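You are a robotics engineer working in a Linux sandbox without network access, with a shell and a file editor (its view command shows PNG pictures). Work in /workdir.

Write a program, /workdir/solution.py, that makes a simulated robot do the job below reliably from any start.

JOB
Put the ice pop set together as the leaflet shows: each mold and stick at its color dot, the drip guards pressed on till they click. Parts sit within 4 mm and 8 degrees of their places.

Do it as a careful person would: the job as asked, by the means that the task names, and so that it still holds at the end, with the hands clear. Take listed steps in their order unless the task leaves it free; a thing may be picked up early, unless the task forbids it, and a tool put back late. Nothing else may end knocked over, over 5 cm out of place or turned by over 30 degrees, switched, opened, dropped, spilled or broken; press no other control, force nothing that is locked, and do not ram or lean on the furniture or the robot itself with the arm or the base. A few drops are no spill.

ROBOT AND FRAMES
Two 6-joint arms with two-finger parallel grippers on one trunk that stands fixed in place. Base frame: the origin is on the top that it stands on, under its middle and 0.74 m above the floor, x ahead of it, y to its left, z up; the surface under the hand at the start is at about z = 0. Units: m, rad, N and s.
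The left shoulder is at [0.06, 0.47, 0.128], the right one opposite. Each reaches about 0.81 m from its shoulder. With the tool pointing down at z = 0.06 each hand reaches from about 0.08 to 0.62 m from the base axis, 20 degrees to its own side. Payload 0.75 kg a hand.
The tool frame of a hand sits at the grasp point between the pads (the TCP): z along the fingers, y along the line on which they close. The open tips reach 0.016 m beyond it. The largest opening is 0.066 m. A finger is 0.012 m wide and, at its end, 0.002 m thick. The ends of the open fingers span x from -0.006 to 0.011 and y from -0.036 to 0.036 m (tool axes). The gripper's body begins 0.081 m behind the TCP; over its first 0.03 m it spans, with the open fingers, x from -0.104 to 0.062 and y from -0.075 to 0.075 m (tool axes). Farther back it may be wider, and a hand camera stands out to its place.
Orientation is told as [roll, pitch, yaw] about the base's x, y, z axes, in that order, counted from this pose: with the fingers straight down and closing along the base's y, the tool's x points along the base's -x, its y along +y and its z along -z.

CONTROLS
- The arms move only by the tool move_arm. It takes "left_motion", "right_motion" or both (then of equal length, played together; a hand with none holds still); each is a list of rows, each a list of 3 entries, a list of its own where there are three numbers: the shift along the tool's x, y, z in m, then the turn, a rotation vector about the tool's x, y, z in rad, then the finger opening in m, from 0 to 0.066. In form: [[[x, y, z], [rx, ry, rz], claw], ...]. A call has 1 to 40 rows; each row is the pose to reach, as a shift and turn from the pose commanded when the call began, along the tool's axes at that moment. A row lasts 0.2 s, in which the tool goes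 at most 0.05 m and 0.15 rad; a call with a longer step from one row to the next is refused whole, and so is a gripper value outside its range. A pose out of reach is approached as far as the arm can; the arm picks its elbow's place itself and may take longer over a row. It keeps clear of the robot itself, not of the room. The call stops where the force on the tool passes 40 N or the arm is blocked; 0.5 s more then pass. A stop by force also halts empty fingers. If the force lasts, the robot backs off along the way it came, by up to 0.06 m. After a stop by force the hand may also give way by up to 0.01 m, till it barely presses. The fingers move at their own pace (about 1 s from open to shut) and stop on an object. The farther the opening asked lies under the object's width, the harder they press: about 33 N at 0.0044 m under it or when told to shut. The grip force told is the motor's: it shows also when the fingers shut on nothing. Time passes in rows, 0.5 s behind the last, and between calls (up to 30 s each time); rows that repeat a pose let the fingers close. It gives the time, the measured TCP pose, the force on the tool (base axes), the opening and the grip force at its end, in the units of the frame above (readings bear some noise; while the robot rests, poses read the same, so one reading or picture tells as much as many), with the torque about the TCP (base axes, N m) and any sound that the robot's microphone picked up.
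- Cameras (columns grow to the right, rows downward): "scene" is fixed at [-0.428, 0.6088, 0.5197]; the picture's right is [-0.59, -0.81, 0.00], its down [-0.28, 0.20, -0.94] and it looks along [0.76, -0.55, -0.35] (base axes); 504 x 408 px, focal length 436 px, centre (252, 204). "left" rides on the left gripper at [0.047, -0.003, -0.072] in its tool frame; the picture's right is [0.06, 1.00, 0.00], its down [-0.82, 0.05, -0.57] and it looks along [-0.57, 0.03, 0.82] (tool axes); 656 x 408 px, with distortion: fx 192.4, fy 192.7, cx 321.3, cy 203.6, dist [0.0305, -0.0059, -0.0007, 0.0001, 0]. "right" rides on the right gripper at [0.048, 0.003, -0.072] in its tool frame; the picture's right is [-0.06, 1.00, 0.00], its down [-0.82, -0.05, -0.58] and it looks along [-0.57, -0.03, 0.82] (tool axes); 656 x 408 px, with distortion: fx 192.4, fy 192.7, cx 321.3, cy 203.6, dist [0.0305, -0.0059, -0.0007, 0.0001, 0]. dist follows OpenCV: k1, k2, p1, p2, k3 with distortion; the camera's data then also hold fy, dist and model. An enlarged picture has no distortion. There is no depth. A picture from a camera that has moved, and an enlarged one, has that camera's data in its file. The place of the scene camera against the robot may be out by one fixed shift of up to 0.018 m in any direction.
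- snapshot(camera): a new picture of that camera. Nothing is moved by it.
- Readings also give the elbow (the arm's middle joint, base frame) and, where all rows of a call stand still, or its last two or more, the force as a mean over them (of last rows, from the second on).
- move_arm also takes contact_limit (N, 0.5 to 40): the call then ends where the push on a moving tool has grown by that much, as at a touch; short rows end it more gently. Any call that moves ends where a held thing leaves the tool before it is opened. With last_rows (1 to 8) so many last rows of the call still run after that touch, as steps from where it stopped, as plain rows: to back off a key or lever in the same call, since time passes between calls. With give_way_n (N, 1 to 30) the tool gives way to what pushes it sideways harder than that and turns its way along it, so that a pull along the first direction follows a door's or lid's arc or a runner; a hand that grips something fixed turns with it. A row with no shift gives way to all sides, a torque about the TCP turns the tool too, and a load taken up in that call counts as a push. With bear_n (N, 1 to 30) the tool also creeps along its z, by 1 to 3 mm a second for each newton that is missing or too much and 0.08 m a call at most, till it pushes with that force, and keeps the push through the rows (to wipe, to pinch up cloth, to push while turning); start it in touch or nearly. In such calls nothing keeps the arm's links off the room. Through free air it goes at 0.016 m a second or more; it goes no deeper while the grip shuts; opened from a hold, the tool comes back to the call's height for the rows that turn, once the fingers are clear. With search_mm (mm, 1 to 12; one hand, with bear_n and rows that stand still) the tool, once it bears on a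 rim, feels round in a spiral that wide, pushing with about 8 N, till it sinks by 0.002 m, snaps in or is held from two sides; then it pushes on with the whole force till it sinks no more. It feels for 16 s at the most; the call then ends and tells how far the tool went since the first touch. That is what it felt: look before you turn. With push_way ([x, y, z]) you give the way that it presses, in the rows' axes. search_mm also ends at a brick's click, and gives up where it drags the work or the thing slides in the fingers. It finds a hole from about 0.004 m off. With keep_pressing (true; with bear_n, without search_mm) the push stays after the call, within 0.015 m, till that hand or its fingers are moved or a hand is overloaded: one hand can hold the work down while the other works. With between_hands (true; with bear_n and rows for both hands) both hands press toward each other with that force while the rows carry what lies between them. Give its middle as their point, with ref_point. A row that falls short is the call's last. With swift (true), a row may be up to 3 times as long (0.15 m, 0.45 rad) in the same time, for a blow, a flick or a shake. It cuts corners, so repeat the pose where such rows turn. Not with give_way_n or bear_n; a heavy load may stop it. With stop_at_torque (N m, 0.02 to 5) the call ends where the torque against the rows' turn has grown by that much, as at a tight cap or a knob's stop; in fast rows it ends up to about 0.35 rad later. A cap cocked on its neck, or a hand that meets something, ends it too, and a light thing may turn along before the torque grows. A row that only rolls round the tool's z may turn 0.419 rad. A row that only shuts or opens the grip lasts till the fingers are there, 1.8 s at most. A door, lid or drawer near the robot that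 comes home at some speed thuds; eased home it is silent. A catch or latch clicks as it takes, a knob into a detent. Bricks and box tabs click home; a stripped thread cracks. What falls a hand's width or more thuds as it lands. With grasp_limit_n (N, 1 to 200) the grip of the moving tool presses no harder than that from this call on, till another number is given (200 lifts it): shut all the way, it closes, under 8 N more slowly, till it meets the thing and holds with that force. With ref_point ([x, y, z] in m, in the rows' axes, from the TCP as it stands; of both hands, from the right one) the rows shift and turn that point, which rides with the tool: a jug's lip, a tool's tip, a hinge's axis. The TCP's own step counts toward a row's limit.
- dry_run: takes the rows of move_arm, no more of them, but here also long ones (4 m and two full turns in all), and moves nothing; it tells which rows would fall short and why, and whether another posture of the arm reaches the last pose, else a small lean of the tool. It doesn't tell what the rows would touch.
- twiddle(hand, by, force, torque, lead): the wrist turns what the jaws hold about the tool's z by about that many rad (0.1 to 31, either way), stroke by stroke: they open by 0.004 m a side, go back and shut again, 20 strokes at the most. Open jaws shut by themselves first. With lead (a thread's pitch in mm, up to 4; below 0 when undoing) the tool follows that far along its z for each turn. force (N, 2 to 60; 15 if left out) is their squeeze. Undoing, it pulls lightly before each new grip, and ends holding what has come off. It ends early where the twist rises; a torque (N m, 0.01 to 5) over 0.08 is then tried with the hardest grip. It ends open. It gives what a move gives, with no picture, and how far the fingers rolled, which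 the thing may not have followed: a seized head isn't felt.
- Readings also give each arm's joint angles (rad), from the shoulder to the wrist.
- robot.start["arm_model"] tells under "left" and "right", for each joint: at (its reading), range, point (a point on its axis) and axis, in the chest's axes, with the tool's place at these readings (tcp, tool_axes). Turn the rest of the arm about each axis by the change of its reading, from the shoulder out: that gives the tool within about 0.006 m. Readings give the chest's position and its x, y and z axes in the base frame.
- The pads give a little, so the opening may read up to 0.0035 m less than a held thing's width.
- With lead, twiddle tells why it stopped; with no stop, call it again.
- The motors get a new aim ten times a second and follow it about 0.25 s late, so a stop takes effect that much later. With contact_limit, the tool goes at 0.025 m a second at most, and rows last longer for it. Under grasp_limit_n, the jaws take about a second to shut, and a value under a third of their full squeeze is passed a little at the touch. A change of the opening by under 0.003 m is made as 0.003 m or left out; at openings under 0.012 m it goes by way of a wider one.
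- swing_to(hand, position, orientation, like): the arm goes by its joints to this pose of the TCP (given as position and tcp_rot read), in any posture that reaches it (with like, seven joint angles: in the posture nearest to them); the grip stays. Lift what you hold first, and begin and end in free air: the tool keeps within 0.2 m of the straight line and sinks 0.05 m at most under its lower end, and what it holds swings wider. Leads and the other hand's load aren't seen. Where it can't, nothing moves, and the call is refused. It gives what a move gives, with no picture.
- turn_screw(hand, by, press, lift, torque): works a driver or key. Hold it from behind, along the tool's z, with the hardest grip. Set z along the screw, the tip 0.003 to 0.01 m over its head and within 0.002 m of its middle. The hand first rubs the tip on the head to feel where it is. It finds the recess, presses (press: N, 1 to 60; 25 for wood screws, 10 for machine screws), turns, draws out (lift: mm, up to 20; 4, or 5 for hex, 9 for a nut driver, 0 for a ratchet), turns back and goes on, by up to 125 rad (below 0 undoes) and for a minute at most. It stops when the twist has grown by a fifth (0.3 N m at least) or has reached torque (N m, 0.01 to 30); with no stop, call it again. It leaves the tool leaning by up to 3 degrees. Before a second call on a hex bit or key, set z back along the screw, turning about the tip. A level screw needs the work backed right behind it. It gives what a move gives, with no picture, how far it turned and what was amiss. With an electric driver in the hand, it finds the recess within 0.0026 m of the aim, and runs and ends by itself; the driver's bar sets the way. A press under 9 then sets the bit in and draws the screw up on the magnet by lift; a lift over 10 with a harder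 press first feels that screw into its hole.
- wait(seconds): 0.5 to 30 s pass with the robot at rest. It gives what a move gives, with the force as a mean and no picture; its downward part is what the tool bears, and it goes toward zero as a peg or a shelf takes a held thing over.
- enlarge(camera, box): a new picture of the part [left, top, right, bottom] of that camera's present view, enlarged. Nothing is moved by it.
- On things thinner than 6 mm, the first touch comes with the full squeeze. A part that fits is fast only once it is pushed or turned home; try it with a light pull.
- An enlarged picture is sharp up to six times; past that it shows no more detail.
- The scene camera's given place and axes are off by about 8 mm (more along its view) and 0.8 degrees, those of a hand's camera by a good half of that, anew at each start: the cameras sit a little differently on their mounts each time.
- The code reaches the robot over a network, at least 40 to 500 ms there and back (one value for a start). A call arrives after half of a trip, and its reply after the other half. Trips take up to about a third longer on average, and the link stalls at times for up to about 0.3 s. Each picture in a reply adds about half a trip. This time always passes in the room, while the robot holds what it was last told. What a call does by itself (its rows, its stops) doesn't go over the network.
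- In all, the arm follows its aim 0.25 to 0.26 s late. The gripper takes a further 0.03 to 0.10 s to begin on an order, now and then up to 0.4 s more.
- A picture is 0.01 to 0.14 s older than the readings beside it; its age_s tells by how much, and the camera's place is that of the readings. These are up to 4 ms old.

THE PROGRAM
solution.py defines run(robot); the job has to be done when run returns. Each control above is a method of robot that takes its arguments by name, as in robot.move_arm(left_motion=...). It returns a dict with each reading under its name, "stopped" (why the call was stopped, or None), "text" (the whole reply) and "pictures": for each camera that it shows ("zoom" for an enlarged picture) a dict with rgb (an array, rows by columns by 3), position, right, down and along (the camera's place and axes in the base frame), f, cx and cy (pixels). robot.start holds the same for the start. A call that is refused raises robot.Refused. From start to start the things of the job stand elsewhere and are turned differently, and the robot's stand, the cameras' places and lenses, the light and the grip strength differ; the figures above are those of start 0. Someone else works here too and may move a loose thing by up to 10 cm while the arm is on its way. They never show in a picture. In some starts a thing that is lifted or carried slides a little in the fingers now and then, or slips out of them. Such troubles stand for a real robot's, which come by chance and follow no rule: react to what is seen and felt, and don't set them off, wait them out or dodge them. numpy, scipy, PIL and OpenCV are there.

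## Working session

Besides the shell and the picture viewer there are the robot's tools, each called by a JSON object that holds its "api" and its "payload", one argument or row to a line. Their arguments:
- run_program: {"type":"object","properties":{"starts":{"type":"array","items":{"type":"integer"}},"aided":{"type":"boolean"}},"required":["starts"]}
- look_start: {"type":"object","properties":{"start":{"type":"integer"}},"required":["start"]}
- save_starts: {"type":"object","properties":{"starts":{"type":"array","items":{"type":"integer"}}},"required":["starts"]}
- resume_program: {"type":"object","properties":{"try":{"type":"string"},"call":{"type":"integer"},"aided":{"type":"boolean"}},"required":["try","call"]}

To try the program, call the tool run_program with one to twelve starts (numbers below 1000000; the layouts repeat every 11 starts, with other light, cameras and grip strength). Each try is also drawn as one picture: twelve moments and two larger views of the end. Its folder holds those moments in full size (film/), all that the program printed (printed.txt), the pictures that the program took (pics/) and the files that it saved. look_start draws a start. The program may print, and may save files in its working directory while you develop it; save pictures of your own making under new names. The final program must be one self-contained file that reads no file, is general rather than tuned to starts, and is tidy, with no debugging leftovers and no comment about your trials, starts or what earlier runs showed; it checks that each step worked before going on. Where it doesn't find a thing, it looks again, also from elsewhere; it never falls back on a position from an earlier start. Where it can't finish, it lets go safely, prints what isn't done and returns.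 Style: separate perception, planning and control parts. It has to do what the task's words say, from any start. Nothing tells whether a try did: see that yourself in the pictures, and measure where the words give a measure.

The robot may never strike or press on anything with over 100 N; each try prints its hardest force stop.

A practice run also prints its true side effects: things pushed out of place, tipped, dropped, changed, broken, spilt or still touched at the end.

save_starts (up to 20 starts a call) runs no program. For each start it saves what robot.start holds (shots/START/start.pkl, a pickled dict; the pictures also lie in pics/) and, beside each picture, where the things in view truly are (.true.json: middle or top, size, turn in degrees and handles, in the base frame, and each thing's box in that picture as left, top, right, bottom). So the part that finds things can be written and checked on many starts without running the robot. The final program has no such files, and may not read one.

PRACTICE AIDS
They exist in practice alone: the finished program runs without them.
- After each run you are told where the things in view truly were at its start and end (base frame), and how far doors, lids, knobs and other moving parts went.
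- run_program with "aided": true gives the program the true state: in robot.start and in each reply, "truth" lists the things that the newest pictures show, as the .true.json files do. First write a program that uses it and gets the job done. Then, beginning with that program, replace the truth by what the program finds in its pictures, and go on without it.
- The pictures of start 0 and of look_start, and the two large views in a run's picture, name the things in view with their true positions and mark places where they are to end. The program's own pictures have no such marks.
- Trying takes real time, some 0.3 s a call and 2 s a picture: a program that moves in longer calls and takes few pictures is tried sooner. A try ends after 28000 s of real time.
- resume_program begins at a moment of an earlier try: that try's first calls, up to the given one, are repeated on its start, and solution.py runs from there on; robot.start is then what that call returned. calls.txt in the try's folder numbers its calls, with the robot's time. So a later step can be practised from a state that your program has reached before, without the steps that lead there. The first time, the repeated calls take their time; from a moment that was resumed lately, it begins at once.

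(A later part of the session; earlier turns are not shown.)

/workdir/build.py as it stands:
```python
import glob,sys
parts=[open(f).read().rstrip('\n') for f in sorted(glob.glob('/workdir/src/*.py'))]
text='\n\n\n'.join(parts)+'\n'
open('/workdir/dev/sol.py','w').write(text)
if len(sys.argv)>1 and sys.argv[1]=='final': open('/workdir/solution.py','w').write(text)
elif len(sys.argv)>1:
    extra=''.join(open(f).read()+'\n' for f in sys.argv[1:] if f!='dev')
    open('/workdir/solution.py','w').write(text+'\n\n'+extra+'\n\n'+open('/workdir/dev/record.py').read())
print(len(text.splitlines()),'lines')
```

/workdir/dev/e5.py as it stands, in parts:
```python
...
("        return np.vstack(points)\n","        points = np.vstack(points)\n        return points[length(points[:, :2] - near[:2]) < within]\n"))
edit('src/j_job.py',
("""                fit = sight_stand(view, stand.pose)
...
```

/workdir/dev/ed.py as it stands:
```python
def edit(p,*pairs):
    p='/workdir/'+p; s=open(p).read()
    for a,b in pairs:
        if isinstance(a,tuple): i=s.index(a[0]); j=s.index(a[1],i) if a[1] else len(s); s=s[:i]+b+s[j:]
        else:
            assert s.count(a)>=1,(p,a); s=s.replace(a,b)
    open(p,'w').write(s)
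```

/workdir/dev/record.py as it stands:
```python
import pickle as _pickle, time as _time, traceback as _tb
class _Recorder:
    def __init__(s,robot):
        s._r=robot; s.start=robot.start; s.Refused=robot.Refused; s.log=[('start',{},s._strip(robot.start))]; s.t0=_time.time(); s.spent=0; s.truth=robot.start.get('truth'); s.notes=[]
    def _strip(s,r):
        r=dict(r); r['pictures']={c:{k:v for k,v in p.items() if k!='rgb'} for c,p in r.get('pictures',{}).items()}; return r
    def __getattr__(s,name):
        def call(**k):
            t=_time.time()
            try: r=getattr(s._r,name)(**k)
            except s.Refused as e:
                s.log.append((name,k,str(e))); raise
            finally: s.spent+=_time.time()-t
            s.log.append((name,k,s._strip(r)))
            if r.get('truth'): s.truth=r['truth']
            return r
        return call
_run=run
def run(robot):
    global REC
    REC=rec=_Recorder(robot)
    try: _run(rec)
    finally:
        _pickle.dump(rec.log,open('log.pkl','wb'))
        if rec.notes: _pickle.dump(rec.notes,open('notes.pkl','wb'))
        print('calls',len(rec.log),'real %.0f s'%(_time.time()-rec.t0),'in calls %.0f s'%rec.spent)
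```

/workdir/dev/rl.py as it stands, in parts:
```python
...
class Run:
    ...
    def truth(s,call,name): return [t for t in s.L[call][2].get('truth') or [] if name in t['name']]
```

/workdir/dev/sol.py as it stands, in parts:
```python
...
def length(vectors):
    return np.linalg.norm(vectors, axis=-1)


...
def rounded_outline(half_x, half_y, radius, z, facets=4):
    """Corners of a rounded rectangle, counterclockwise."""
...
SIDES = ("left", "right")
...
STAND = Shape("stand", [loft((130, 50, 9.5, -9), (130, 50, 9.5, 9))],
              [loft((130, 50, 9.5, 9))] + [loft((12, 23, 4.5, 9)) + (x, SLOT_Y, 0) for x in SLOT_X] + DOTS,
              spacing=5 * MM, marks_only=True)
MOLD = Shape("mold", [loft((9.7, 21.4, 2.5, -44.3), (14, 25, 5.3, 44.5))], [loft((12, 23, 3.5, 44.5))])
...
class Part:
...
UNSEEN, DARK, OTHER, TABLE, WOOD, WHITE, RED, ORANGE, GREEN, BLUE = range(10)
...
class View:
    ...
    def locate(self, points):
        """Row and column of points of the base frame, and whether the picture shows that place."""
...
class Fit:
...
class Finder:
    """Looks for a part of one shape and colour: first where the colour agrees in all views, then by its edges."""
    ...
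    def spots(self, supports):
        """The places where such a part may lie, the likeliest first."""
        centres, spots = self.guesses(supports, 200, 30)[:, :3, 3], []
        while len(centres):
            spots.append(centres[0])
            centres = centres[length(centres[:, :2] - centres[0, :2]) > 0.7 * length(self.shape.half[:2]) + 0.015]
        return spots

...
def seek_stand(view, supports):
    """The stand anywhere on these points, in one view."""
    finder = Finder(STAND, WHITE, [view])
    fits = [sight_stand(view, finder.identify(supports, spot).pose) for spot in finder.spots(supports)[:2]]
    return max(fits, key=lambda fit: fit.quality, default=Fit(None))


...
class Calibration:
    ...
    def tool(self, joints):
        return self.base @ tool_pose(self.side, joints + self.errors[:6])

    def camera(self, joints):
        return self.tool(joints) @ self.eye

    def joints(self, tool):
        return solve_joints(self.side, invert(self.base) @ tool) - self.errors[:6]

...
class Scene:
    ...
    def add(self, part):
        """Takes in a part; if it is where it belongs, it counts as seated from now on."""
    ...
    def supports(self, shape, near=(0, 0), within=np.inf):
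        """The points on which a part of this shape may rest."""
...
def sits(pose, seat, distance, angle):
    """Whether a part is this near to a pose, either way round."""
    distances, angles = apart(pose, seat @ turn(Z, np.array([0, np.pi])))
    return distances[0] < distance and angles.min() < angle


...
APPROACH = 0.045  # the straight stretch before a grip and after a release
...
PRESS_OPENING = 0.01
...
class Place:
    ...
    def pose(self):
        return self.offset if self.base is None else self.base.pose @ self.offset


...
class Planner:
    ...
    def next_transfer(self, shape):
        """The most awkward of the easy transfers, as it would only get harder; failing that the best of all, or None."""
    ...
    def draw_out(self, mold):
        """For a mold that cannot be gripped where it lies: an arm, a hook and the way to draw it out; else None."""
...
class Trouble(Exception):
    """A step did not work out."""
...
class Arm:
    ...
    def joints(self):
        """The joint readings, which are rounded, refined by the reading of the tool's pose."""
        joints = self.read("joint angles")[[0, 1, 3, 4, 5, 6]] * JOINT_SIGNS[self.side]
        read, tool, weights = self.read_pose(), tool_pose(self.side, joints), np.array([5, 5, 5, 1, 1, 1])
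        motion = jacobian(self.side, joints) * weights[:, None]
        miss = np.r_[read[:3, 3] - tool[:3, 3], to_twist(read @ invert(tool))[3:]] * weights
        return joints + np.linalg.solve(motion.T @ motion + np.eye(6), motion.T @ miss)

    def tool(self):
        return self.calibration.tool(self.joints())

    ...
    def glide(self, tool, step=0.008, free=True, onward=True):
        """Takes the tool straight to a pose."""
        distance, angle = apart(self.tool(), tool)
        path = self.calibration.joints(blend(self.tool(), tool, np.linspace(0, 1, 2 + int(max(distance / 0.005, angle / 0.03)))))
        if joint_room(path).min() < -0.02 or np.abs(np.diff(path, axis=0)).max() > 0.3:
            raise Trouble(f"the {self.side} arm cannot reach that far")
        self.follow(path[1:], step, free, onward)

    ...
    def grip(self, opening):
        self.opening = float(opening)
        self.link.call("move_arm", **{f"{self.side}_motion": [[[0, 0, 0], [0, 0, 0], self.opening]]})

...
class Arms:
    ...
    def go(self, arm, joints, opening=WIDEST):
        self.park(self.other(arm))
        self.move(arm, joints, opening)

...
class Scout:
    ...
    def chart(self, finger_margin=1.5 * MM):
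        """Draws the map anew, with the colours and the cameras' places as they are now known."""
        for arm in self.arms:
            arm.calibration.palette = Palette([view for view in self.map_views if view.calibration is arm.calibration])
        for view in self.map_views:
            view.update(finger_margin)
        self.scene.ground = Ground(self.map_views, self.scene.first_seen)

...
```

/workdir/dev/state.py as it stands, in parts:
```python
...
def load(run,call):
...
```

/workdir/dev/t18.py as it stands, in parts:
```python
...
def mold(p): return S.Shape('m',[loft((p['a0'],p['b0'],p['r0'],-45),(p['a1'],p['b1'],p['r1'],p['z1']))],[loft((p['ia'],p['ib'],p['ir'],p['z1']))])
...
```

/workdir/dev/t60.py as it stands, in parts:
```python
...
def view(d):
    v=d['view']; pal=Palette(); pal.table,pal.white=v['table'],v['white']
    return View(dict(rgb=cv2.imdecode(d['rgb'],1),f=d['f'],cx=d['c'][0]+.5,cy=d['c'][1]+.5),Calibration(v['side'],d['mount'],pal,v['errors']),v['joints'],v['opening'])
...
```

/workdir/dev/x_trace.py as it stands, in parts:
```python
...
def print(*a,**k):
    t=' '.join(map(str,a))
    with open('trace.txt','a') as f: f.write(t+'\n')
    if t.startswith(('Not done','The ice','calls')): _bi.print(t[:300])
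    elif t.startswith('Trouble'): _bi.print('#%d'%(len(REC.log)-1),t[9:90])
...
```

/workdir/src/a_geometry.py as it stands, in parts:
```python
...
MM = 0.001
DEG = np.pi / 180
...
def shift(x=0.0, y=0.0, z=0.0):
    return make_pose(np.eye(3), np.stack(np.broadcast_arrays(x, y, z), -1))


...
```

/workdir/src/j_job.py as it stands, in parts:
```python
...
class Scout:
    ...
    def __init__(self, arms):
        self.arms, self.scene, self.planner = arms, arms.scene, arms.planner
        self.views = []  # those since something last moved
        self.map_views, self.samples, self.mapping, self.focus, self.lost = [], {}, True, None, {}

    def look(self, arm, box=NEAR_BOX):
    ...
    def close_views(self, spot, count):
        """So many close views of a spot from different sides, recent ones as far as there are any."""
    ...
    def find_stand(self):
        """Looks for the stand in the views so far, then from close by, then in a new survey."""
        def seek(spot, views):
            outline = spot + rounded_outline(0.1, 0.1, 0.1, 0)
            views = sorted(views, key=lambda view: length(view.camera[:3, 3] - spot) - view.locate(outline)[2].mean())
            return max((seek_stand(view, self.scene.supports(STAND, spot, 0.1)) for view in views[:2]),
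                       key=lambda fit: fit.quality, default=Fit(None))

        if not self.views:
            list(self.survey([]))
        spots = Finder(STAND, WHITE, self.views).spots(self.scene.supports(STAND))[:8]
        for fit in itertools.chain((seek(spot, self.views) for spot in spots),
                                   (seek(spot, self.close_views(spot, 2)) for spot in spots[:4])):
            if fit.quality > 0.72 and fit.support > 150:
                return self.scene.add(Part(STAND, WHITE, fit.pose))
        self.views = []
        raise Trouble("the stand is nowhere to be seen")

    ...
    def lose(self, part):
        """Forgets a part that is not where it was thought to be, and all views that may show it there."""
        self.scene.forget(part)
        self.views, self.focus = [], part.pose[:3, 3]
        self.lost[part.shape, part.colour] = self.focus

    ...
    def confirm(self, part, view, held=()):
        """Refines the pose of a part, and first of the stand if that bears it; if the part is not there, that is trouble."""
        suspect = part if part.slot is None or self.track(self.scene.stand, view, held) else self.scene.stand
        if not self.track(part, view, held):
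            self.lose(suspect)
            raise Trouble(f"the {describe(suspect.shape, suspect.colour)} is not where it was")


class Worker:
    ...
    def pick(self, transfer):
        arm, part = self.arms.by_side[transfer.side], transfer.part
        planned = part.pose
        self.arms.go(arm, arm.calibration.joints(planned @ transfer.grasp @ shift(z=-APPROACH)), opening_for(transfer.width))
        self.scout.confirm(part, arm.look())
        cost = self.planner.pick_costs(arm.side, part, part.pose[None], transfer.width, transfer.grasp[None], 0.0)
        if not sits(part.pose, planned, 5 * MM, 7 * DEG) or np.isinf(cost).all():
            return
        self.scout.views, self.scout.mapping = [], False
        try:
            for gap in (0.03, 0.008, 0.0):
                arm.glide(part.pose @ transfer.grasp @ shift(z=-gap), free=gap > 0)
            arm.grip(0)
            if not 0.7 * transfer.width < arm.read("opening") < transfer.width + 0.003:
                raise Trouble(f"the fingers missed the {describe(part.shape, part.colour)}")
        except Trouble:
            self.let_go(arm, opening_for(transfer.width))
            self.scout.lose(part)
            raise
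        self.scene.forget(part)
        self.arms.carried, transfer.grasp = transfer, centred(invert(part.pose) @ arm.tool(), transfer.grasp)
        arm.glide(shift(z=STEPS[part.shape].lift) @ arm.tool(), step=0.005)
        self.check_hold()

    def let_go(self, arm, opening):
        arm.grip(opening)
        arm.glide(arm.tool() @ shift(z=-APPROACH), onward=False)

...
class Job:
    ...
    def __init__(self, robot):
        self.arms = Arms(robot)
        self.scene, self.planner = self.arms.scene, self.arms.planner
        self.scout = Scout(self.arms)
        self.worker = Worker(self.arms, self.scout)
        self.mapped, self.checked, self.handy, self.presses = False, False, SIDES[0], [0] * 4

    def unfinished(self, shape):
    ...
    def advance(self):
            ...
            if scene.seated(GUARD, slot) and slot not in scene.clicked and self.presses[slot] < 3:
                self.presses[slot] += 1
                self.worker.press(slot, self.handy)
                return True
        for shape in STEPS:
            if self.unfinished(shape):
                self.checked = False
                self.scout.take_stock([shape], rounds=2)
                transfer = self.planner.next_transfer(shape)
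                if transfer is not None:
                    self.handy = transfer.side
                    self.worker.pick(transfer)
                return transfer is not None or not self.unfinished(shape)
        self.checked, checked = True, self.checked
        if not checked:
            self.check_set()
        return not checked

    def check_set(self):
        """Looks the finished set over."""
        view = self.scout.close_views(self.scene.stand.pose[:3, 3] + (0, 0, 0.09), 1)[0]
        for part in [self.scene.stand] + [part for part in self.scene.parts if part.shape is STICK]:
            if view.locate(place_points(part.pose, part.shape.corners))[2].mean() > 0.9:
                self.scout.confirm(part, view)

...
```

```bash
cd /workdir; cat src/c_parts.py; cat dev/t71.py; wc -l dev/out/t71_*.txt; ps aux | grep t71
```

```text
# ---------------------------------------------------------------------------------------------------------------------
# Models: the parts. Each has its origin in its middle, z up as it finally stands, x across its thin side.
# ---------------------------------------------------------------------------------------------------------------------

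CONTOUR, CREASE, MARK = 0, 1, 2


def loft(*outlines):
    """The corners of a convex piece from outlines given in millimetres."""
    return MM * np.vstack([rounded_outline(*outline) for outline in outlines])


def edge_samples(start, end, first, second, kind, spacing):
    """Rows of point, direction, the normals of the faces on either side, kind and length, along one edge."""
    count = max(1, round(length(end - start) / spacing))
    return [[*(start + (index + 0.5) / count * (end - start)), *unit(end - start), *first, *second, kind,
             length(end - start) / count] for index in range(count)]


class Shape:
    """A part as convex pieces, with flat outlines (marks) on top or below, some seen through a rim (window)."""

    def __init__(self, name, pieces, marks=(), window=None, spacing=2.5 * MM, marks_only=False):
        self.name, self.window = name, window
        self.corners, self.planes, self.main_planes, rows = np.vstack(pieces), [], [], []
        self.half = np.abs(self.corners).max(0)
        self.pieces = pieces
        for corners in pieces:
            hull = ConvexHull(corners)
            self.planes.append(np.unique(hull.equations.round(7), axis=0))
            normals = np.vstack([np.eye(3), -np.eye(3)])
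            if np.ptp(corners[:, Z]) > 0.08:
                normals = hull.equations[np.argmax(normals @ hull.equations[:, :3].T, 1), :3]
            self.main_planes.append(np.float32(np.column_stack([normals, -(normals @ corners.T).max(1)])))
            for facet, corner in itertools.product(range(len(hull.simplices)), range(3)):
                other = hull.neighbors[facet, corner]
                first, second = hull.equations[facet, :3], hull.equations[other, :3]
                if other > facet and first @ second < 0.99999 and not marks_only:
                    start, end = corners[np.delete(hull.simplices[facet], corner)]
                    rows += edge_samples(start, end, first, second, CREASE if first @ second < 0.3 else CONTOUR, spacing)
        for corners in marks:
            facing = (0, 0, np.sign(corners[0, Z]))
            for start, end in zip(corners, np.roll(corners, -1, 0)):
                if length(end - start) > 1e-6:
                    rows += edge_samples(start, end, facing, facing, MARK, spacing)
        rows = np.array(rows)
        self.points, self.directions, self.first, self.second = np.split(rows[:, :12], 4, 1)
        self.kinds, self.lengths = rows[:, 12], rows[:, 13]
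        self.filling = self.samples(48)
        self.boxes = [np.column_stack([corners.min(0), corners.max(0)]) for corners in pieces]

    def samples(self, count, margin=1.0 * MM):
        """Points that fill the part, evenly up to its corners."""
        points = np.random.default_rng(0).uniform(-1, 1, (6000, 3)) * self.half
        points = points[np.any([(points @ planes[:, :3].T + planes[:, 3]).max(1) < -margin for planes in self.planes], 0)]
        chosen, gaps = [], length(points)
        for _ in range(count):
            chosen.append(points[np.argmax(gaps)])
            gaps = np.minimum(gaps if len(chosen) > 1 else np.inf, length(points - chosen[-1]))
        return np.array(chosen)

    def resting(self, rotation):
        """The pose with this rotation in which the part touches the table."""
        return shift(z=-place_points(rotation, self.corners)[..., Z].min(-1)) @ rotation

    def settled(self, pose):
        """The pose turned onto a face on which the part can rest, if it is within some degrees of that; else None."""
        ups = -self.main_planes[0][:, :3].astype(float)
        up = pose[:3, :3] @ ups[np.argmax(ups @ pose[Z, :3])]
        if up[Z] < np.cos(5 * DEG):
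            return None
        return make_pose(Rotation.align_vectors([[0, 0, 1]], [up])[0].as_matrix() @ pose[:3, :3], pose[:3, 3])

    def hides(self, eye, points):
        """Which points (in the part's frame) lie behind the part as seen from the eye."""
        hidden = np.zeros(len(points), bool)
        for planes in self.planes:
            at_eye, at_points = planes[:, :3] @ eye + planes[:, 3] + 2e-4, points @ planes[:, :3].T + planes[:, 3] + 2e-4
            with np.errstate(divide="ignore", invalid="ignore"):
                crossing = at_eye / (at_eye - at_points)
            enters = np.where(at_eye > 0, np.where(at_points < 0, crossing, 2), 0).max(1)
            leaves = np.where((at_eye <= 0) & (at_points > 0), crossing, 1).min(1)
            hidden |= enters < leaves
        return hidden

    def met_by(self, eyes, rays):
        """For each eye and its row of rays (in the part's frame): which meet the part, taken with sharp corners."""
        met = False
        for planes in self.main_planes:
            slopes = np.float32(rays) @ planes[:, :3].T + np.float32(1e-9)
            crossing = -np.float32(eyes @ planes[:, :3].T + planes[:, 3])[:, None] / slopes
            met = met | (np.where(slopes < 0, crossing, 0).max(-1) < np.where(slopes > 0, crossing, np.inf).min(-1))
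        return met

    def edges_seen(self, eye):
        """The indices of the edge samples that show from the eye, and which of them lie on the outline."""
        rays = unit(eye - self.points)
        first, second = (self.first * rays).sum(1), (self.second * rays).sum(1)
        mark = self.kinds == MARK
        outline = ~mark & (first * second < 0)
        seen = outline | ((self.kinds == CREASE) & (first > 0.15) & (second > 0.15))
        seen[seen] = ~self.hides(eye, self.points[seen])
        through = first > 0.15
        if self.window is not None:
            depth = (self.half[Z] - np.abs(self.points[:, Z])) / np.maximum(first, 0.15)
            through &= (depth < 1e-4) | (np.abs(self.points + rays * depth[:, None])[:, :2] < self.window).all(1)
        indices = np.flatnonzero(seen | (mark & through))
        return indices, outline[indices]


SLOT_PITCH, SLOT_Y, DOT_Y = 0.062, 0.008, -0.034
SLOT_X = (np.arange(4) - 1.5) * SLOT_PITCH
DOTS = [loft((7.8, 7.8, 7.8, 9.3)) + (x, DOT_Y, 0) for x in SLOT_X]
STAND = Shape("stand", [loft((130, 50, 9.5, -9), (130, 50, 9.5, 9))],
              [loft((130, 50, 9.5, 9))] + [loft((12, 23, 4.5, 9)) + (x, SLOT_Y, 0) for x in SLOT_X] + DOTS,
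              spacing=5 * MM, marks_only=True)
MOLD = Shape("mold", [loft((9.7, 21.4, 2.5, -44.3), (14, 25, 5.3, 44.5))], [loft((12, 23, 3.5, 44.5))])
GUARD = Shape("drip guard", [loft((18, 29, 5.8, -1.5), (18, 29, 5.8, 9)), loft((10.7, 21.9, 2.4, -9), (10.7, 21.9, 2.4, -1))],
              [loft((15.6, 26.6, 4.4, 9)), loft((15.4, 26.5, 4.4, 1.6)), loft((2.7, 7.2, 0.5, 1.2)), loft((2.7, 7.2, 0.5, -9))],
              window=(15.6 * MM, 26.6 * MM))
STICK = Shape("stick", [(loft((21.8, 10.8, 3.5, -5), (21.8, 10.8, 3.5, 5)) + (34.1 * MM, 0, 0))[:, ::-1],
                        MM * np.array([(x, y * side, z) for x in (-1.5, 1.5) for side in (-1, 1)
                                       for y, z in ((3, -56), (5.7, -48), (5.7, 13))])])

STICK.lengths[np.abs(STICK.directions[:, X]) > 0.99] *= 3  # its short edges tell the most about its place and lean

# The ways in which each part can lie: a turn about one of its axes, in degrees.
RESTS = {STAND: [(X, 0)],
         MOLD: [(X, 0), (X, 180)] + [(axis, angle) for axis in (X, Y) for angle in (70, 88, 106)],
         GUARD: [(X, 0), (X, 180)] + [(axis, angle) for axis in (X, Y) for angle in (25, 55, 90, 155)],
         STICK: [(X, 0), (X, 90), (Y, 70), (Y, 90), (Y, 110)]}
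BOARD_TOP = 0.008
MOLD_BOARD_HALF, STICK_BOARD_HALF = np.array([0.085, 0.105]), np.array([0.1, 0.12])
MOLD_HOLDERS = [shift(x, y, 0.012) for x in (-0.042, 0.042) for y in (-0.052, 0.052)]
MOLD_HOLDER_HALF, STICK_HOLDER_HALF = (0.02, 0.031, 0.012), (0.014, 0.014, 0.022)


@dataclass
class Step:
    """How one kind of part goes onto what comes before it (its base), and how it is handled."""
    base: Shape
    seat: float  # height of its middle over that of its base
    depth: float  # how far it sinks into its base
    leeway: tuple  # how far off its foot may be, across and along, and still go in
    lift: float  # how far it has to rise to come free of a holder
    grips: tuple  # heights at which it can be gripped, the best first
    asides: tuple  # how far off its axis it can be gripped, as a share of the way to its edge
    leans: tuple  # how far the hand may lean against it, in degrees; above zero it points to the camera's side
    good_leans: tuple  # the range of leans in which the camera shows it well, and the drawback of the others
    setbacks: tuple  # how far the pads may stay short of its middle
    wide_cost: float  # drawback of a grip across its wide side
    lookout: tuple  # how far aside of and above its entry it is held to see the base
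    drops: tuple  # how far over its seat it may be let go
    rests: tuple  # the ways in which it may be put down for a new grip


ANY_LEAN = (0, 180) + tuple(sign * lean for lean in (15, 30, 42, 52, 65, 90, 135) for sign in (-1, 1))
STEPS = {MOLD: Step(STAND, seat=0.0395, depth=0.014, leeway=(0.002, 0.0018), lift=0.04, grips=(0.028, 0.01), asides=(0,),
                    leans=ANY_LEAN, good_leans=(-35, 5, 0.75), setbacks=(0, 0.004, 0.008), wide_cost=0.4,
                    lookout=(0.02, 0.035), drops=(0,), rests=((X, 0), (Y, 87.2), (X, 87.7))),
         GUARD: Step(MOLD, seat=0.0475, depth=0.007, leeway=(0.0014, 0.0014), lift=0.03, grips=(0.004,), asides=(0, -0.45, 0.45),
                     leans=ANY_LEAN, good_leans=(-5, 185, 0.15), setbacks=(0, 0.003, 0.006, 0.0085, 0.011), wide_cost=1.0,
                     lookout=(0.03, 0.035), drops=(0,), rests=((X, 0), (Y, 90), (X, 90))),
         STICK: Step(GUARD, seat=-0.011, depth=0.068, leeway=(0.001, 0.0025), lift=0.05, grips=(0.038,), asides=(0,),
                     leans=(12, 20, 30, -53, -58), good_leans=(0, 35, 0.25), setbacks=(0, 0.004, 0.008, 0.011), wide_cost=0.8,
                     lookout=(0.007, 0.022), drops=(0, 0.02, 0.035), rests=((X, 90), (Y, 90)))}
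TRAY_FLOOR = 1.4 * MM


def seat_on_base(shape, slot):
    return shift(*((SLOT_X[slot], SLOT_Y) if shape is MOLD else (0, 0)), STEPS[shape].seat)


@dataclass(eq=False)
class Part:
    shape: Shape
    colour: int
    pose: np.ndarray
    slot: int = None  # at which slot it is seated

    @property
    def fixed(self):
        return self.shape is STAND or self.slot is not None

    def blocks(self):
        return [Block(self.pose @ shift(*box.mean(1)), np.ptp(box, axis=1) / 2, 1.5 * MM) for box in self.shape.boxes]

    def spheres(self):
        """Spheres (x, y, z, radius) that cover the part."""
        points = place_points(self.pose, np.vstack([box_surface(box, 0.015) for box in self.shape.boxes]))
        return np.column_stack([points, np.full(len(points), 2 * MM)])
"""identify with the present code on recorded calls, labelled by truth"""
from maps import *
import time
rows=[]
for run in runs('022','023')[int(sys.argv[1])::2]:
    R=rl.Run(run); seen=set()
    for n in R.notes:
        if n['kind']!='identify' or n['part'][0]=='stand' or n['q']<.56: continue
        key=(n['part'][:2],tuple(v['call'] for v in n['views']),tuple((n['pose'][:2,3]*50).round()))
        if key in seen: continue
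        seen.add(key); V,p,k=R.open(n); F=Finder(p.shape,p.colour,V,k); t0=time.time(); f=F.identify(n['sup'],p.pose[:3,3])
        T=[t for v in V for t in R.truth(v.call,p.shape.name.split()[-1]) if 'board' not in t['name']]; tilt=np.degrees(np.arccos(f.pose[2,2]))
        t=min(T,key=lambda t:length(f.pose[:3,3]-t['centre']),default=None)
        rows.append(dict(run=run,call=n['call'],name=p.shape.name,colour=p.colour,nv=len(V),q=f.quality,a=f.agreement,c=f.covered,f=f.filled,n=f.support,oq=n['q'],pose=f.pose,clash=bool(F.clashes(f.pose[None])[0]),dt=time.time()-t0,
            d=None if t is None else f.pose[:3,3]-t['centre'],dtilt=None if t is None else tilt-t['tilt'],dyaw=None if t is None else (np.degrees(heading_of(f.pose))-t['yaw']+90)%180-90))
    pickle.dump(rows,open('out/t71_%s.pkl'%sys.argv[1],'wb'))
0 dev/out/t71_0.txt
0 dev/out/t71_1.txt
0 total
agent    10908  0.0  0.0   4320  2600 ?        S    07:38   0:00 grep t71
```

```bash
cd /workdir/dev; cat > /tmp/e1.py <<'EOF'
from ed import edit
edit('src/j_job.py',
('''    def let_go(self, arm, opening):
''','''    def draw_out(self, mold, side, hook, draw):
        """Hooks a finger into the mouth of a lying mold and draws it sideways along the table."""
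        arm, planned = self.arms.by_side[side], mold.pose
        self.arms.go(arm, arm.calibration.joints(planned @ hook @ shift(z=-APPROACH)))
        self.scout.confirm(mold, arm.look())
        if not sits(mold.pose, planned, 5 * MM, 7 * DEG):
            return
        self.scout.mapping = False
        try:
            self.reach_in(arm, mold.pose @ hook)
            arm.glide(arm.tool() @ draw, step=0.004, free=False)
        finally:
            self.scout.lose(mold)
            self.let_go(arm, PRESS_OPENING)

    @staticmethod
    def reach_in(arm, tool):
        """Takes the tool along its fingers to a pose and shuts them."""
        for gap in (0.03, 0.008, 0.0):
            arm.glide(tool @ shift(z=-gap), free=gap > 0)
        arm.grip(0)

    def let_go(self, arm, opening):
'''),
('''            for gap in (0.03, 0.008, 0.0):
                arm.glide(part.pose @ transfer.grasp @ shift(z=-gap), free=gap > 0)
            arm.grip(0)
            if not 0.7''','''            self.reach_in(arm, part.pose @ transfer.grasp)
            if not 0.7'''),
('''self.mapped, self.checked, self.handy, self.presses = False, False, SIDES[0], [0] * 4
''','''self.mapped, self.checked, self.handy, self.presses, self.draws = False, False, SIDES[0], [0] * 4, 0
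'''),
('''                transfer = self.planner.next_transfer(shape)
''','''                if shape is MOLD and self.free_a_mold():
                    return True
                transfer = self.planner.next_transfer(shape)
'''),
('''    def check_set(self):
''','''    def free_a_mold(self):
        """Draws out a mold that lies where it cannot be gripped; tells whether there was one."""
        for part in self.scene.parts:
            plan = part.shape is MOLD and self.draws < 4 and self.planner.draw_out(part)
            if plan:
                self.draws += 1
                self.worker.draw_out(part, *plan)
                return True
        return False

    def check_set(self):
'''),
(('''        spots = Finder(STAND, WHITE, self.views).spots(self.scene.supports(STAND))[:8]
''','''        self.views = []
        raise Trouble("the stand is nowhere'''),
'''        doubtful = []
        for spot in Finder(STAND, WHITE, self.views).spots(self.scene.supports(STAND))[:10]:
            fit = seek(spot, self.views)
            if fit.quality > 0.72 and fit.support > 150:
                return self.scene.add(Part(STAND, WHITE, fit.pose))
            doubtful.append((fit.quality * min(fit.support / 150, 1), spot))
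        for _, spot in sorted(doubtful, key=lambda entry: -entry[0])[:4]:
            fit = seek(spot, self.close_views(spot, 2))
            if fit.quality > 0.66 and fit.support > 150:
                return self.scene.add(Part(STAND, WHITE, fit.pose))
'''))
EOF
python /tmp/e1.py 2>&1 || (cp /tmp/e1.py ./e1.py && python e1.py); cat ed.py; cat state.py; sed -n '/def find_stand/,/def find(/p' ../src/j_job.py
```

```text
Traceback (most recent call last):
  File "/tmp/e1.py", line 1, in <module>
    from ed import edit
ModuleNotFoundError: No module named 'ed'
def edit(p,*pairs):
    p='/workdir/'+p; s=open(p).read()
    for a,b in pairs:
        if isinstance(a,tuple): i=s.index(a[0]); j=s.index(a[1],i) if a[1] else len(s); s=s[:i]+b+s[j:]
        else:
            assert s.count(a)>=1,(p,a); s=s.replace(a,b)
    open(p,'w').write(s)
"""state.py RUN call...: replays a real run with the code it ran and stores the job's state right after those calls were digested; load(run,call) rebuilds it with the present code"""
import sys,pickle,numpy as np,io,contextlib,types,cv2
import replay,rl
def pack(job,M):
    sc=job.scene; P=lambda p:(p.shape.name,p.colour,p.pose,p.slot); g=dict(vars(sc.ground)); g['boards']=[(b.pose,b.half,b.radius) for b in g['boards']]; t=job.arms.carried
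    V=lambda v:dict(side=v.calibration.side,joints=v.joints,opening=v.opening,rgb=cv2.imencode('.png',v.rgb)[1],f=v.focal,c=v.centre)
    return dict(parts=list(map(P,sc.parts)),first=list(map(P,sc.first_seen)),ground=g,dots=sc.dots,homes=job.planner.homes,readings={k:v for k,v in job.arms.by_side['left'].link.readings.items() if k!='pictures'},
        cal={a.side:(a.calibration.mount,a.calibration.errors,a.calibration.palette.table,a.calibration.palette.white) for a in job.arms},
        carried=t and (P(t.part),t.slot,t.side,t.width,t.grasp),views=list(map(V,job.scout.views)),map_views=list(map(V,job.scout.map_views)),samples={k:V(v) for k,v in job.scout.samples.items()})
def load(run,call):
    import sol as S
    d=pickle.load(open(f'out/state_{run}_{call}.pkl','rb')); L=rl.load(run); rob=types.SimpleNamespace(start=L[0][2]); job=S.Job(rob); sc=job.scene
    P=lambda p:S.Part({x.name:x for x in (S.STAND,S.MOLD,S.GUARD,S.STICK)}[p[0]],*p[1:])
    sc.parts,sc.first_seen,sc.dots=list(map(P,d['parts'])),list(map(P,d['first'])),d['dots']; sc.ground=S.Ground.__new__(S.Ground); vars(sc.ground).update(d['ground']); sc.ground.boards=[S.Block(*b) for b in d['ground']['boards']]
    job.planner.homes.update(d['homes']); job.arms.by_side['left'].link.readings=d['readings']
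    for a in job.arms: m,e,t,w=d['cal'][a.side]; a.calibration.adopt(e); a.calibration.palette.table,a.calibration.palette.white=t,w
    if d['carried']: p,*r=d['carried']; job.arms.carried=S.Transfer(P(p),*r,None,0)
    V=lambda v:S.View(dict(rgb=cv2.imdecode(v['rgb'],1),f=v['f'],cx=v['c'][0]+.5,cy=v['c'][1]+.5),job.arms.by_side[v['side']].calibration,v['joints'],v['opening'])
    job.scout.views,job.scout.map_views,job.scout.samples=list(map(V,d['views'])),list(map(V,d['map_views'])),{k:V(v) for k,v in d['samples'].items()}
    return job
if __name__=='__main__':
    run=sys.argv[1]; calls=sorted(map(int,sys.argv[2:])); M=replay.module(run); box=[]
    class R(replay.Replay):
        def __getattr__(s,name):
            f=replay.Replay.__getattr__(s,name)
            def call(**k):
                if s.i in calls: pickle.dump(pack(box[0],M),open(f'out/state_{run}_{s.i}.pkl','wb')); print('saved',s.i,file=sys.stderr)
                return f(**k)
            return call
    rob=R(run,calls[-1]); box.append(M.Job(rob))
    try:
        with contextlib.redirect_stdout(io.StringIO()): box[0].assemble(); box[0].withdraw(); rob.i=len(rob.L)
    except replay.End: pass
    def find_stand(self):
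        """Looks for the stand in the views so far, then from close by, then in a new survey."""
        def seek(spot, views):
            outline = spot + rounded_outline(0.1, 0.1, 0.1, 0)
            views = sorted(views, key=lambda view: length(view.camera[:3, 3] - spot) - view.locate(outline)[2].mean())
            return max((seek_stand(view, self.scene.supports(STAND, spot, 0.1)) for view in views[:2]),
                       key=lambda fit: fit.quality, default=Fit(None))

        if not self.views:
            list(self.survey([]))
        doubtful = []
        for spot in Finder(STAND, WHITE, self.views).spots(self.scene.supports(STAND))[:10]:
            fit = seek(spot, self.views)
            if fit.quality > 0.72 and fit.support > 150:
                return self.scene.add(Part(STAND, WHITE, fit.pose))
            doubtful.append((fit.quality * min(fit.support / 150, 1), spot))
        for _, spot in sorted(doubtful, key=lambda entry: -entry[0])[:4]:
            fit = seek(spot, self.close_views(spot, 2))
            if fit.quality > 0.66 and fit.support > 150:
                return self.scene.add(Part(STAND, WHITE, fit.pose))
        self.views = []
        raise Trouble("the stand is nowhere to be seen")

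    def find(self, shape, colour, rounds=2):
```

```bash
cd /workdir; export OMP_NUM_THREADS=1 OPENBLAS_NUM_THREADS=1; python build.py; cd dev; cat > t80.py <<'EOF'
import state,rl,sys,time
from sol import *
job=state.load('023_start15',38); sc=job.scout
R=rl.Run('023_start15')
T=[t for t in R.truth(0,'stand')]
print([ (t['name'],np.round(t['centre'],3)) for t in T], len(sc.views), len(sc.map_views))
sc.views=list(sc.map_views)
sc.chart(5*MM)
def seek(spot, views):
    outline = spot + rounded_outline(0.1, 0.1, 0.1, 0)
    views = sorted(views, key=lambda view: length(view.camera[:3, 3] - spot) - view.locate(outline)[2].mean())
    return max((seek_stand(view, job.scene.supports(STAND, spot, 0.1)) for view in views[:2]), key=lambda fit: fit.quality, default=Fit(None))
for spot in Finder(STAND, WHITE, sc.views).spots(job.scene.supports(STAND))[:10]:
    t=time.time(); f=seek(spot,sc.views); print(spot.round(3), round(f.quality,2), round(f.support), None if f.pose is None else f.pose[:3,3].round(3), round(time.time()-t,1))
EOF
python t80.py; sed -n 1,60p ../runs/023_start15/trace.txt | cut -c1-200
```

```text
2277 lines
[('ice pop stand', array([ 0.269, -0.061,  0.009]))] 17 17
[-0.139  0.533  0.009] 0.44 225 [-0.026  0.533  0.009] 0.7
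[ 0.543 -0.311  0.009] 0.48 227 [ 0.515 -0.393  0.014] 2.6
[ 0.524 -0.573  0.009] 0.57 189 [ 0.552 -0.619  0.003] 1.7
[ 0.282 -0.085  0.009] 0.69 305 [ 0.25  -0.061  0.013] 2.6
[0.667 0.491 0.009] 0.07 23 [0.679 0.459 0.018] 1.0
[0.14  0.569 0.009] 0.28 177 [0.092 0.574 0.013] 1.4
[ 0.54  -0.457  0.009] 0.52 195 [ 0.52  -0.46   0.016] 2.6
[-0.066  0.012  0.009] 0.5 217 [-0.055 -0.014  0.015] 0.7
[-0.074 -0.53   0.009] 0.38 147 [-0.036 -0.537  0.009] 0.4
  94 #39 mapped 18 views 
  94 #39 identify stand at 594 -608 9: 564 -629 13 tilt 4 q0.28 f0.90 a0.60 c0.59 n126 views 1 
  94 #39   stand q0.37 f0.90 a0.59 n160 
  94 #39 identify stand at 480 -589 9: 519 -587 14 tilt 2 q0.38 f0.92 a0.47 c0.82 n220 views 1 
  94 #39   stand q0.51 f0.81 a0.38 n296 
  94 #39 identify stand at 584 -678 9: 555 -654 11 tilt 2 q0.17 f0.94 a0.59 c0.60 n86 views 1 
  94 #39   stand q0.21 f0.84 a0.51 n100 
  94 #39 identify stand at 478 -616 9: 517 -640 10 tilt 2 q0.20 f0.84 a0.62 c0.64 n104 views 1 
  94 #39   stand q0.24 f0.87 a0.53 n128 
  94 #39 identify stand at -160 -519 9: -155 -532 19 tilt 7 q0.33 f0.39 a0.28 c0.33 n128 views 1 
  94 #39   stand q0.40 f0.29 a0.08 n171 
  94 #39 identify stand at -150 -401 9: -145 -410 7 tilt 8 q0.15 f0.43 a0.25 c0.83 n70 views 1 
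  94 #39   stand q0.20 f0.42 a0.02 n102 
  94 #39 identify stand at -156 -440 9: -117 -421 8 tilt 6 q0.29 f0.91 a0.63 c0.80 n146 views 1 
  94 #39   stand q0.34 f0.88 a0.53 n178 
  94 #39 identify stand at -35 532 9: -19 539 9 tilt 1 q0.44 f0.87 a0.58 c0.51 n213 views 1 
  94 #39   stand q0.46 f0.76 a0.45 n229 
  94 #39 identify stand at -134 535 9: -126 526 5 tilt 5 q0.23 f0.91 a0.67 c0.61 n101 views 1 
  94 #39   stand q0.40 f0.89 a0.62 n186 
  94 #39 identify stand at 548 -311 9: 537 -336 9 tilt 4 q0.32 f0.79 a0.54 c0.60 n130 views 1 
  94 #39   stand q0.39 f0.83 a0.35 n152 
  94 #39 identify stand at 490 -422 9: 517 -412 14 tilt 3 q0.36 f0.86 a0.48 c0.65 n195 views 1 
  94 #39   stand q0.35 f0.85 a0.47 n191 
  94 #39 identify stand at 536 -365 9: 581 -377 6 tilt 4 q0.36 f0.92 a0.53 c0.47 n188 views 1 
  94 #39   stand q0.37 f0.92 a0.53 n191 
  94 #39 identify stand at 590 -264 9: 595 -305 13 tilt 1 q0.36 f0.96 a0.43 c0.49 n146 views 1 
  94 #39   stand q0.38 f0.96 a0.43 n151 
  94 #39 identify stand at -145 327 9: -118 298 12 tilt 5 q0.25 f0.87 a0.39 c0.56 n150 views 1 
  94 #39   stand q0.31 f0.83 a0.36 n188 
  94 #39 identify stand at -115 237 9: -127 248 9 tilt 7 q0.37 f0.50 a0.19 c0.58 n103 views 1 
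  94 #39   stand q0.39 f0.57 a0.20 n107 
  94 #39 identify stand at -90 407 9: -97 417 9 tilt 1 q0.36 f0.68 a0.42 c0.40 n145 views 1 
  94 #39   stand q0.41 f0.44 a0.11 n150 
  94 #39 identify stand at 594 -608 9: 564 -629 13 tilt 4 q0.28 f0.90 a0.60 c0.59 n126 views 1 
  94 #39   stand q0.37 f0.90 a0.59 n160 
  94 #39 identify stand at 561 -500 9: 515 -527 7 tilt 3 q0.40 f0.86 a0.48 c0.60 n224 views 1 
  94 #39   stand q0.50 f0.81 a0.41 n287 
  94 #39 identify stand at 557 -605 9: 540 -595 11 tilt 5 q0.31 f0.77 a0.47 c0.67 n156 views 1 
  94 #39   stand q0.31 f0.77 a0.47 n155 
  94 #39 identify stand at 603 -435 9: 545 -441 11 tilt 4 q0.35 f0.91 a0.60 c0.42 n183 views 1 
  94 #39   stand q0.40 f0.87 a0.36 n202 
  94 #39 identify stand at 251 -75 9: 251 -71 8 tilt 5 q0.68 f0.71 a0.50 c0.97 n302 views 1 
  94 #39   stand q0.69 f0.65 a0.45 n303 
  94 #39 identify stand at 266 -20 9: 270 -25 17 tilt 7 q0.55 f0.72 a0.55 c1.00 n259 views 1 
  94 #39   stand q0.68 f0.83 a0.63 n320 
  94 #39 identify stand at 667 496 9: 673 501 9 tilt 6 q0.04 f0.69 a0.20 c0.32 n17 views 1 
  94 #39   stand q0.06 f0.65 a0.22 n22 
  94 #39 identify stand at 667 446 9: 669 463 5 tilt 3 q0.06 f0.53 a0.30 c0.58 n24 views 1 
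  94 #39   stand q0.07 f0.48 a0.32 n21 
 113 #43 identify stand at 583 -551 9: 531 -558 9 tilt 1 q0.32 f0.76 a0.40 c0.74 n177 views 1 
 113 #43   stand q0.44 f0.80 a0.56 n261 
 113 #43 identify stand at 480 -604 9: 511 -562 8 tilt 4 q0.44 f0.86 a0.56 c0.75 n255 views 1 
 113 #43   stand q0.48 f0.86 a0.61 n280 
 113 #43 identify stand at 596 -590 9: 583 -632 15 tilt 4 q0.22 f0.91 a0.53 c0.73 n116 views 1 
 113 #43   stand q0.30 f0.84 a0.44 n167 
 113 #43 identify stand at 584 -705 9: 588 -665 13 tilt 4 q0.13 f0.87 a0.45 c0.70 n68 views 1 
 113 #43   stand q0.19 f0.79 a0.44 n98 
 130 #47 identify stand at -106 -408 9: -105 -416 8 tilt 4 q0.16 f0.80 a0.51 c0.65 n78 views 1 
 130 #47   stand q0.19 f0.90 a0.68 n97 
 130 #47 identify stand at -154 -577 9: -164 -584 14 tilt 4 q0.13 f0.34 a0.23 c0.12 n54 views 1 
```

```bash
cd /workdir/dev; cat maps.py; cat rl.py | head -70; ls t7*.py; head -30 t73.py t74.py 2>/dev/null | cut -c1-260
```

```text
import rl,numpy as np,glob,os,cv2,pickle,sys
from sol import *
from lay import things
def runs(*pre): return sorted({os.path.basename(f) for p in pre for f in glob.glob(f'/workdir/runs/{p}*')},key=lambda r:(r[:3],int(r.split('start')[1].split('_')[0])))
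def number(run): return int(run.split('start')[1].split('_')[0])
def mapviews(R):
    "the views up to the first grip, with the final calibration"
    L=R.L; cal={}; V=[]; last=L[0][2]
    for n in R.notes:
        if n['kind']=='refit' or n['part'][0]!='stand':
            for d in n['views']:
                if d['side'] not in cal: pal=Palette(); pal.table,pal.white=d['table'],d['white']; cal[d['side']]=Calibration(d['side'],R.mount[d['side']],pal,d['errors'])
    for i,(n,k,r) in enumerate(L):
        if not isinstance(r,dict): continue
        if 'left_position' in r: last=r
        if n=='move_arm' and any(k[m][-1][2]==0 for m in k): break
        if n=='enlarge': h=k['camera']; v=View(rl.picture(R.run,L,i),cal[h],rl.joints_of(last,h),last[h+'_opening']); v.wide=k['box'][0]<100; v.call=i; V.append(v)
    return cal,V
def regions(n):
    room=shift(-.115,-.18)@turn(Z,41*DEG) if n%11==6 else np.eye(4); P=place_points(invert(room),CELLS); t=[t for t in things(n%11) if t['name']=='leaflet'][0]
    Q=place_points(invert(shift(*t['centre'][:2])@turn(Z,t['yaw']*DEG)),CELLS); out=np.maximum(np.abs(P[...,0]-.28)-.4,np.abs(P[...,1])-.625)
    leaf=(np.abs(Q[...,0])<.21)&(np.abs(Q[...,1])<.0965); return out,leaf,.265*(1-np.abs(Q[...,1])/.0965)
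if __name__=='__main__':
    from plot import grid
    ims=[]
    for run in runs(*sys.argv[1:]):
        R=rl.Run(run); cal,V=mapviews(R); out,leaf,hgt=regions(number(run)); st=[n for n in R.notes if n['kind']=='refit' and n['part'][0]=='stand'][0]; res=[]
        for c in cal.values(): c.palette=Palette([v for v in V if v.calibration is c])
        for v in V: v.update()
        for vs in ([v for v in V if v.wide][:20],V):
            g=Ground(vs,[Part(STAND,WHITE,st['pose'])]); safe=(g.tall<0)|(g.inward<-.07); reach=np.minimum(*[length(CELLS[...,:2]-s[:2]) for s in SHOULDER.values()])<.62
            res.append('leaf %.2f high %.2f | beyond %3.0f mm bare beyond %4d | true table: tall %4d'%(safe[leaf&reach].mean(),safe[leaf&reach&(hgt>.13)].mean(),1000*out[g.inward>0].max(),((g.bare>.045)&(out>-.03)).sum(),((g.tall<0)&(out<-.02)&~leaf&reach&(g.inward>0)).sum()))
        print(run[4:].ljust(8),len(V),' || '.join(res),flush=True); sc=Scene(); sc.ground=g; ims.append(rl.text(cv2.resize(rl.mapimage(sc),None,fx=.33,fy=.33),run))
    grid(ims,5,'/workdir/pics/a.png')
import pickle, numpy as np, cv2, os, glob, sol as S
np.set_printoptions(precision=3,suppress=True,linewidth=170)
def load(run):
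    L=pickle.load(open(f'/workdir/runs/{run}/log.pkl','rb'))
    files=sorted((f for f in glob.glob(f'/workdir/runs/{run}/pics/*.png') if not os.path.basename(f).startswith('000_')),key=lambda f:int(os.path.basename(f).split('_')[0])); it=iter(files)
    for i,(n,k,r) in enumerate(L):
        if isinstance(r,dict):
            for c,p in r.get('pictures',{}).items(): p['file']=f'/workdir/runs/{run}/pics/000_{c}.png' if i==0 else next(it)
    return L
def picture(run,L,i,cam=None):
    ps=L[i][2]['pictures']; cam=cam or list(ps)[0]; p=dict(ps[cam])
    p['rgb']=np.ascontiguousarray(cv2.imread(p['file'])[...,::-1]); return p
def pinhole(p):
    if 'dist' not in p: return p
    K=np.array([[p['f'],0,p['cx']-.5],[0,p['fy'],p['cy']-.5],[0,0,1]]); f=p['f']*1.25
    K2=np.array([[f,0,327.5],[0,f,f*1.02-.5],[0,0,1]])
    m=cv2.initUndistortRectifyMap(K,np.array(p['dist']),None,K2,(656,408),cv2.CV_32FC1)
    q={k:v for k,v in p.items() if k not in('dist','fy')}; q.update(rgb=cv2.remap(p['rgb'],*m,cv2.INTER_CUBIC,borderMode=cv2.BORDER_REPLICATE),f=f,cx=328,cy=f*1.02); return q
from scipy.spatial.transform import Rotation
def readpose(r,h): return S.make_pose(Rotation.from_euler('xyz',r[h+'_tcp_rot']).as_matrix(),r[h+'_position'])@S.POINTING_DOWN
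def joints_of(r,h):
    a=S.Arm.__new__(S.Arm); a.side=h; a.link=type('L',(),dict(readings=r)); return a.joints()
def dataset(run,byread=True):
    L=load(run); st=L[0][2]; cal={h:S.Calibration(h,S.invert(readpose(st,h))@S.camera_pose(st['pictures'][h]),S.Palette()) for h in S.SIDES}; V=[]; last=st; truth={}
    for i,(n,k,r) in enumerate(L):
        if not isinstance(r,dict): continue
        if 'left_position' in r: last=r
        for t in r.get('truth') or []: truth[t['name'],tuple(t['centre'])]=t
        if n in('snapshot','enlarge') and k['camera']!='scene':
            h=k['camera']; p=pinhole(picture(run,L,i)); v=S.View(p,cal[h],joints_of(last,h) if byread else S.solve_joints(h,S.camera_pose(p)@S.invert(cal[h].mount)),last[h+'_opening']); v.zoom=n=='enlarge'; v.index=i; v.side=h; V.append(v)
    return cal,V,list(truth.values())
def draw(v,items,scale=1,crop=None,mask=True):
    im=v.rgb.copy()
    if mask:
        c,_=cv2.findContours(v.free,cv2.RETR_LIST,cv2.CHAIN_APPROX_NONE); cv2.drawContours(im,c,-1,(0,255,255),1)
    im=cv2.resize(im,None,fx=scale,fy=scale,interpolation=cv2.INTER_CUBIC); allu=[]
    for sh,T in items:
        tc=S.invert(v.camera)@T; i,o=sh.edges_seen(S.invert(tc)[:3,3]); u=(v.pixels(S.place_points(tc,sh.points[i]))+.5)*scale-.5; allu.append(u)
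        for a in u:
            if np.abs(a).max()<1e4: cv2.circle(im,tuple(np.round(a*16).astype(int)),14,(255,0,255),-1,cv2.LINE_AA,4)
    if crop:
        u=np.vstack(allu); c=((u.min(0)+u.max(0))/2).astype(int); w,h=crop; x=int(np.clip(c[0]-w//2,0,max(0,im.shape[1]-w))); y=int(np.clip(c[1]-h//2,0,max(0,im.shape[0]-h))); im=im[y:y+h,x:x+w]
    return np.ascontiguousarray(im)
def text(im,t): cv2.putText(im,t,(4,14),0,.45,(0,0,0),3); cv2.putText(im,t,(4,14),0,.45,(255,255,0),1); return im
def calibrated_dataset(run):
    cal,V,truth=dataset(run,False); e=pickle.load(open(f'/workdir/runs/{run}/notes.pkl','rb'))[-1]
    for h in cal: cal[h].adopt(e[h])
    for v in V: v.update()
    return cal,V,truth
LC=np.array([(0,0,0),(40,40,40),(255,0,255),(90,160,130),(170,130,60),(255,255,255),(255,0,0),(255,140,0),(0,255,0),(0,80,255)],np.uint8)
def survey_dataset(run):
    cal,V,truth=dataset(run,False); e,T=pickle.load(open(f'/workdir/dev/cal_{run}.pkl','rb'))
    for h in cal: cal[h].adopt(e[h])
    for v in V: v.update()
    st=[t for t in truth if t['name']=='ice pop stand'][0]
    return cal,V,truth,T,T@S.invert(S.shift(*st['centre'])@S.turn(2,st['yaw']*S.DEG))
def mapimage(scene,scale=3):
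    g=scene.ground; im=np.zeros(g.bare.shape+(3,),np.uint8); im[g.inward>0]=(120,120,120); im[g.bare>0]=(90,170,130); im[g.tall<0]=(255,80,80); im[(g.tall<0)&(g.inward<0)]=(90,0,0)
    im[S.cells_under(g.boards,0)]=(190,150,80); im[S.cells_under([b for b in S.FIXED_BLOCKS if b.pose[2,3]<.1],0)]=0
    for p in scene.parts: im[S.cells_under(p.blocks(),0)]=LC[p.colour]
    return cv2.resize(np.ascontiguousarray(im[::-1,::-1][20:230,30:330]),None,fx=scale,fy=scale,interpolation=cv2.INTER_NEAREST)
def both(v,*a):
    import copy
    w=copy.copy(v); w.rgb=LC[v.labels]; return [draw(v,*a),draw(w,*a)]
class Run:
    """a traced real run: notes with their views and parts, rebuilt with the present code"""
    def __init__(s,run):
        s.run=run=os.path.basename(sorted(glob.glob(f'/workdir/runs/{run}*'))[0]); s.L=load(run); s.notes=pickle.load(open(f'/workdir/runs/{run}/notes.pkl','rb')); st=s.L[0][2]
        s.mount={h:S.invert(readpose(st,h))@S.camera_pose(st['pictures'][h]) for h in S.SIDES}
    def view(s,d):
t7.py
t70.py
t71.py
t72.py
t73.py
t74.py
t75.py
==> t73.py <==
import state,rl,numpy as np,sys,time,sol as S
from sol import *
j=state.load('023_start6',247); j.arms.carried=None
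p=[p for p in j.scene.parts if p.shape is MOLD and p.colour==ORANGE][0]; print(p.pose[:3,3],p.pose[:3,:3].round(2))
height,aside,lean,flip=combinations(np.array([-.035,-.028,-.015,0,.01,.028,.036]),np.array([-.012,0,.012]),np.arange(-180,180,10)*DEG,(0,np.pi))
G=turn(Z,np.pi/2+flip)@shift(aside,0,height)@turn(Y,-lean)@POINTING_DOWN@invert(PAD); T=p.pose@G
body=place_points(G,BODY_POINTS).reshape(-1,3); ok=Part(MOLD,0,np.eye(4)).blocks()[0].distance(body).reshape(len(G),-1).min(1)>.012
tilt=np.degrees(np.arccos(-T[:,2,2])); ok&=tilt<70
for side in SIDES:
    ar=j.planner.surroundings(side,p); q=ar.calibration.joints(T); k=np.flatnonzero(ok&(joint_room(q)>.05)); out=[]
    for op in (.04,.034):
        sp=hand_spheres(op); H=place_points(T[k],sp[:,:3]); out+=[ar.block_gaps(H,sp[:,3],FIXED_BLOCKS[:3]),ar.block_gaps(H,sp[:,3],ar.blocks[3:])]
    out.append(ar.block_gaps(place_points(T[k],HAND_HULL),0.,KEEP_OUT)); out=np.array(out).T*1000
    for i in np.argsort(-np.minimum(out[:,:2].min(1),out[:,4]+3))[:12]: print(side,'h %.0f as %.0f lean %.0f flip %.0f tilt %.0f'%(1000*height[k[i]],1000*aside[k[i]],lean[k[i]]/DEG,flip[k[i]],tilt[k[i]]),'tcp',(T[k[i],:3,3]*1000).round(),'pole/rest 40, 34, kee

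==> t74.py <==
import state,rl,numpy as np,sys,time,sol as S
from sol import *
j=state.load('023_start6',247); j.arms.carried=None
p=[p for p in j.scene.parts if p.shape is MOLD and p.colour==ORANGE][0]
height,aside,lean,flip,bias=combinations(np.array([-.038,-.035,-.028,.028,.036]),np.array([-.01,0,.01]),np.arange(-180,180,15)*DEG,(0,np.pi),(-.019,-.016,.016,.019))
G=turn(Z,np.pi/2+flip)@shift(aside,0,height)@turn(Y,-lean)@POINTING_DOWN@invert(PAD)@shift(y=bias); T=p.pose@G
H=place_points(G,OPEN_HAND[:,:3]); pl=MOLD.planes[0]; own=(H@pl[:,:3].T+pl[:,3]).max(-1).min(-1)
tilt=np.degrees(np.arccos(-T[:,2,2])); ok=(tilt<70)&(own>.002)
for side in SIDES:
    ar=j.planner.surroundings(side,p); q=ar.calibration.joints(T); k=np.flatnonzero(ok&(joint_room(q)>.05)); sp=OPEN_HAND; H=place_points(T[k],sp[:,:3])
    out=np.array([ar.block_gaps(H,sp[:,3],FIXED_BLOCKS[:3]),ar.block_gaps(H,sp[:,3],ar.blocks[3:]),ar.block_gaps(place_points(T[k],HAND_HULL),0.,KEEP_OUT),own[k],ar.clearance(q[k],sp)]).T*1000
    for i in np.argsort(-out[:,:4].min(1))[:9]: print(side,'h %.0f as %.0f lean %.0f flip %.0f bias %.0f tilt %.0f'%(1000*height[k[i]],1000*aside[k[i]],lean[k[i]]/DEG,flip[k[i]],1000*bias[k[i]],tilt[k[i]]),'tcp',(T[k[i],:3,3]*1000).round(),'pole rest keepout o
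```

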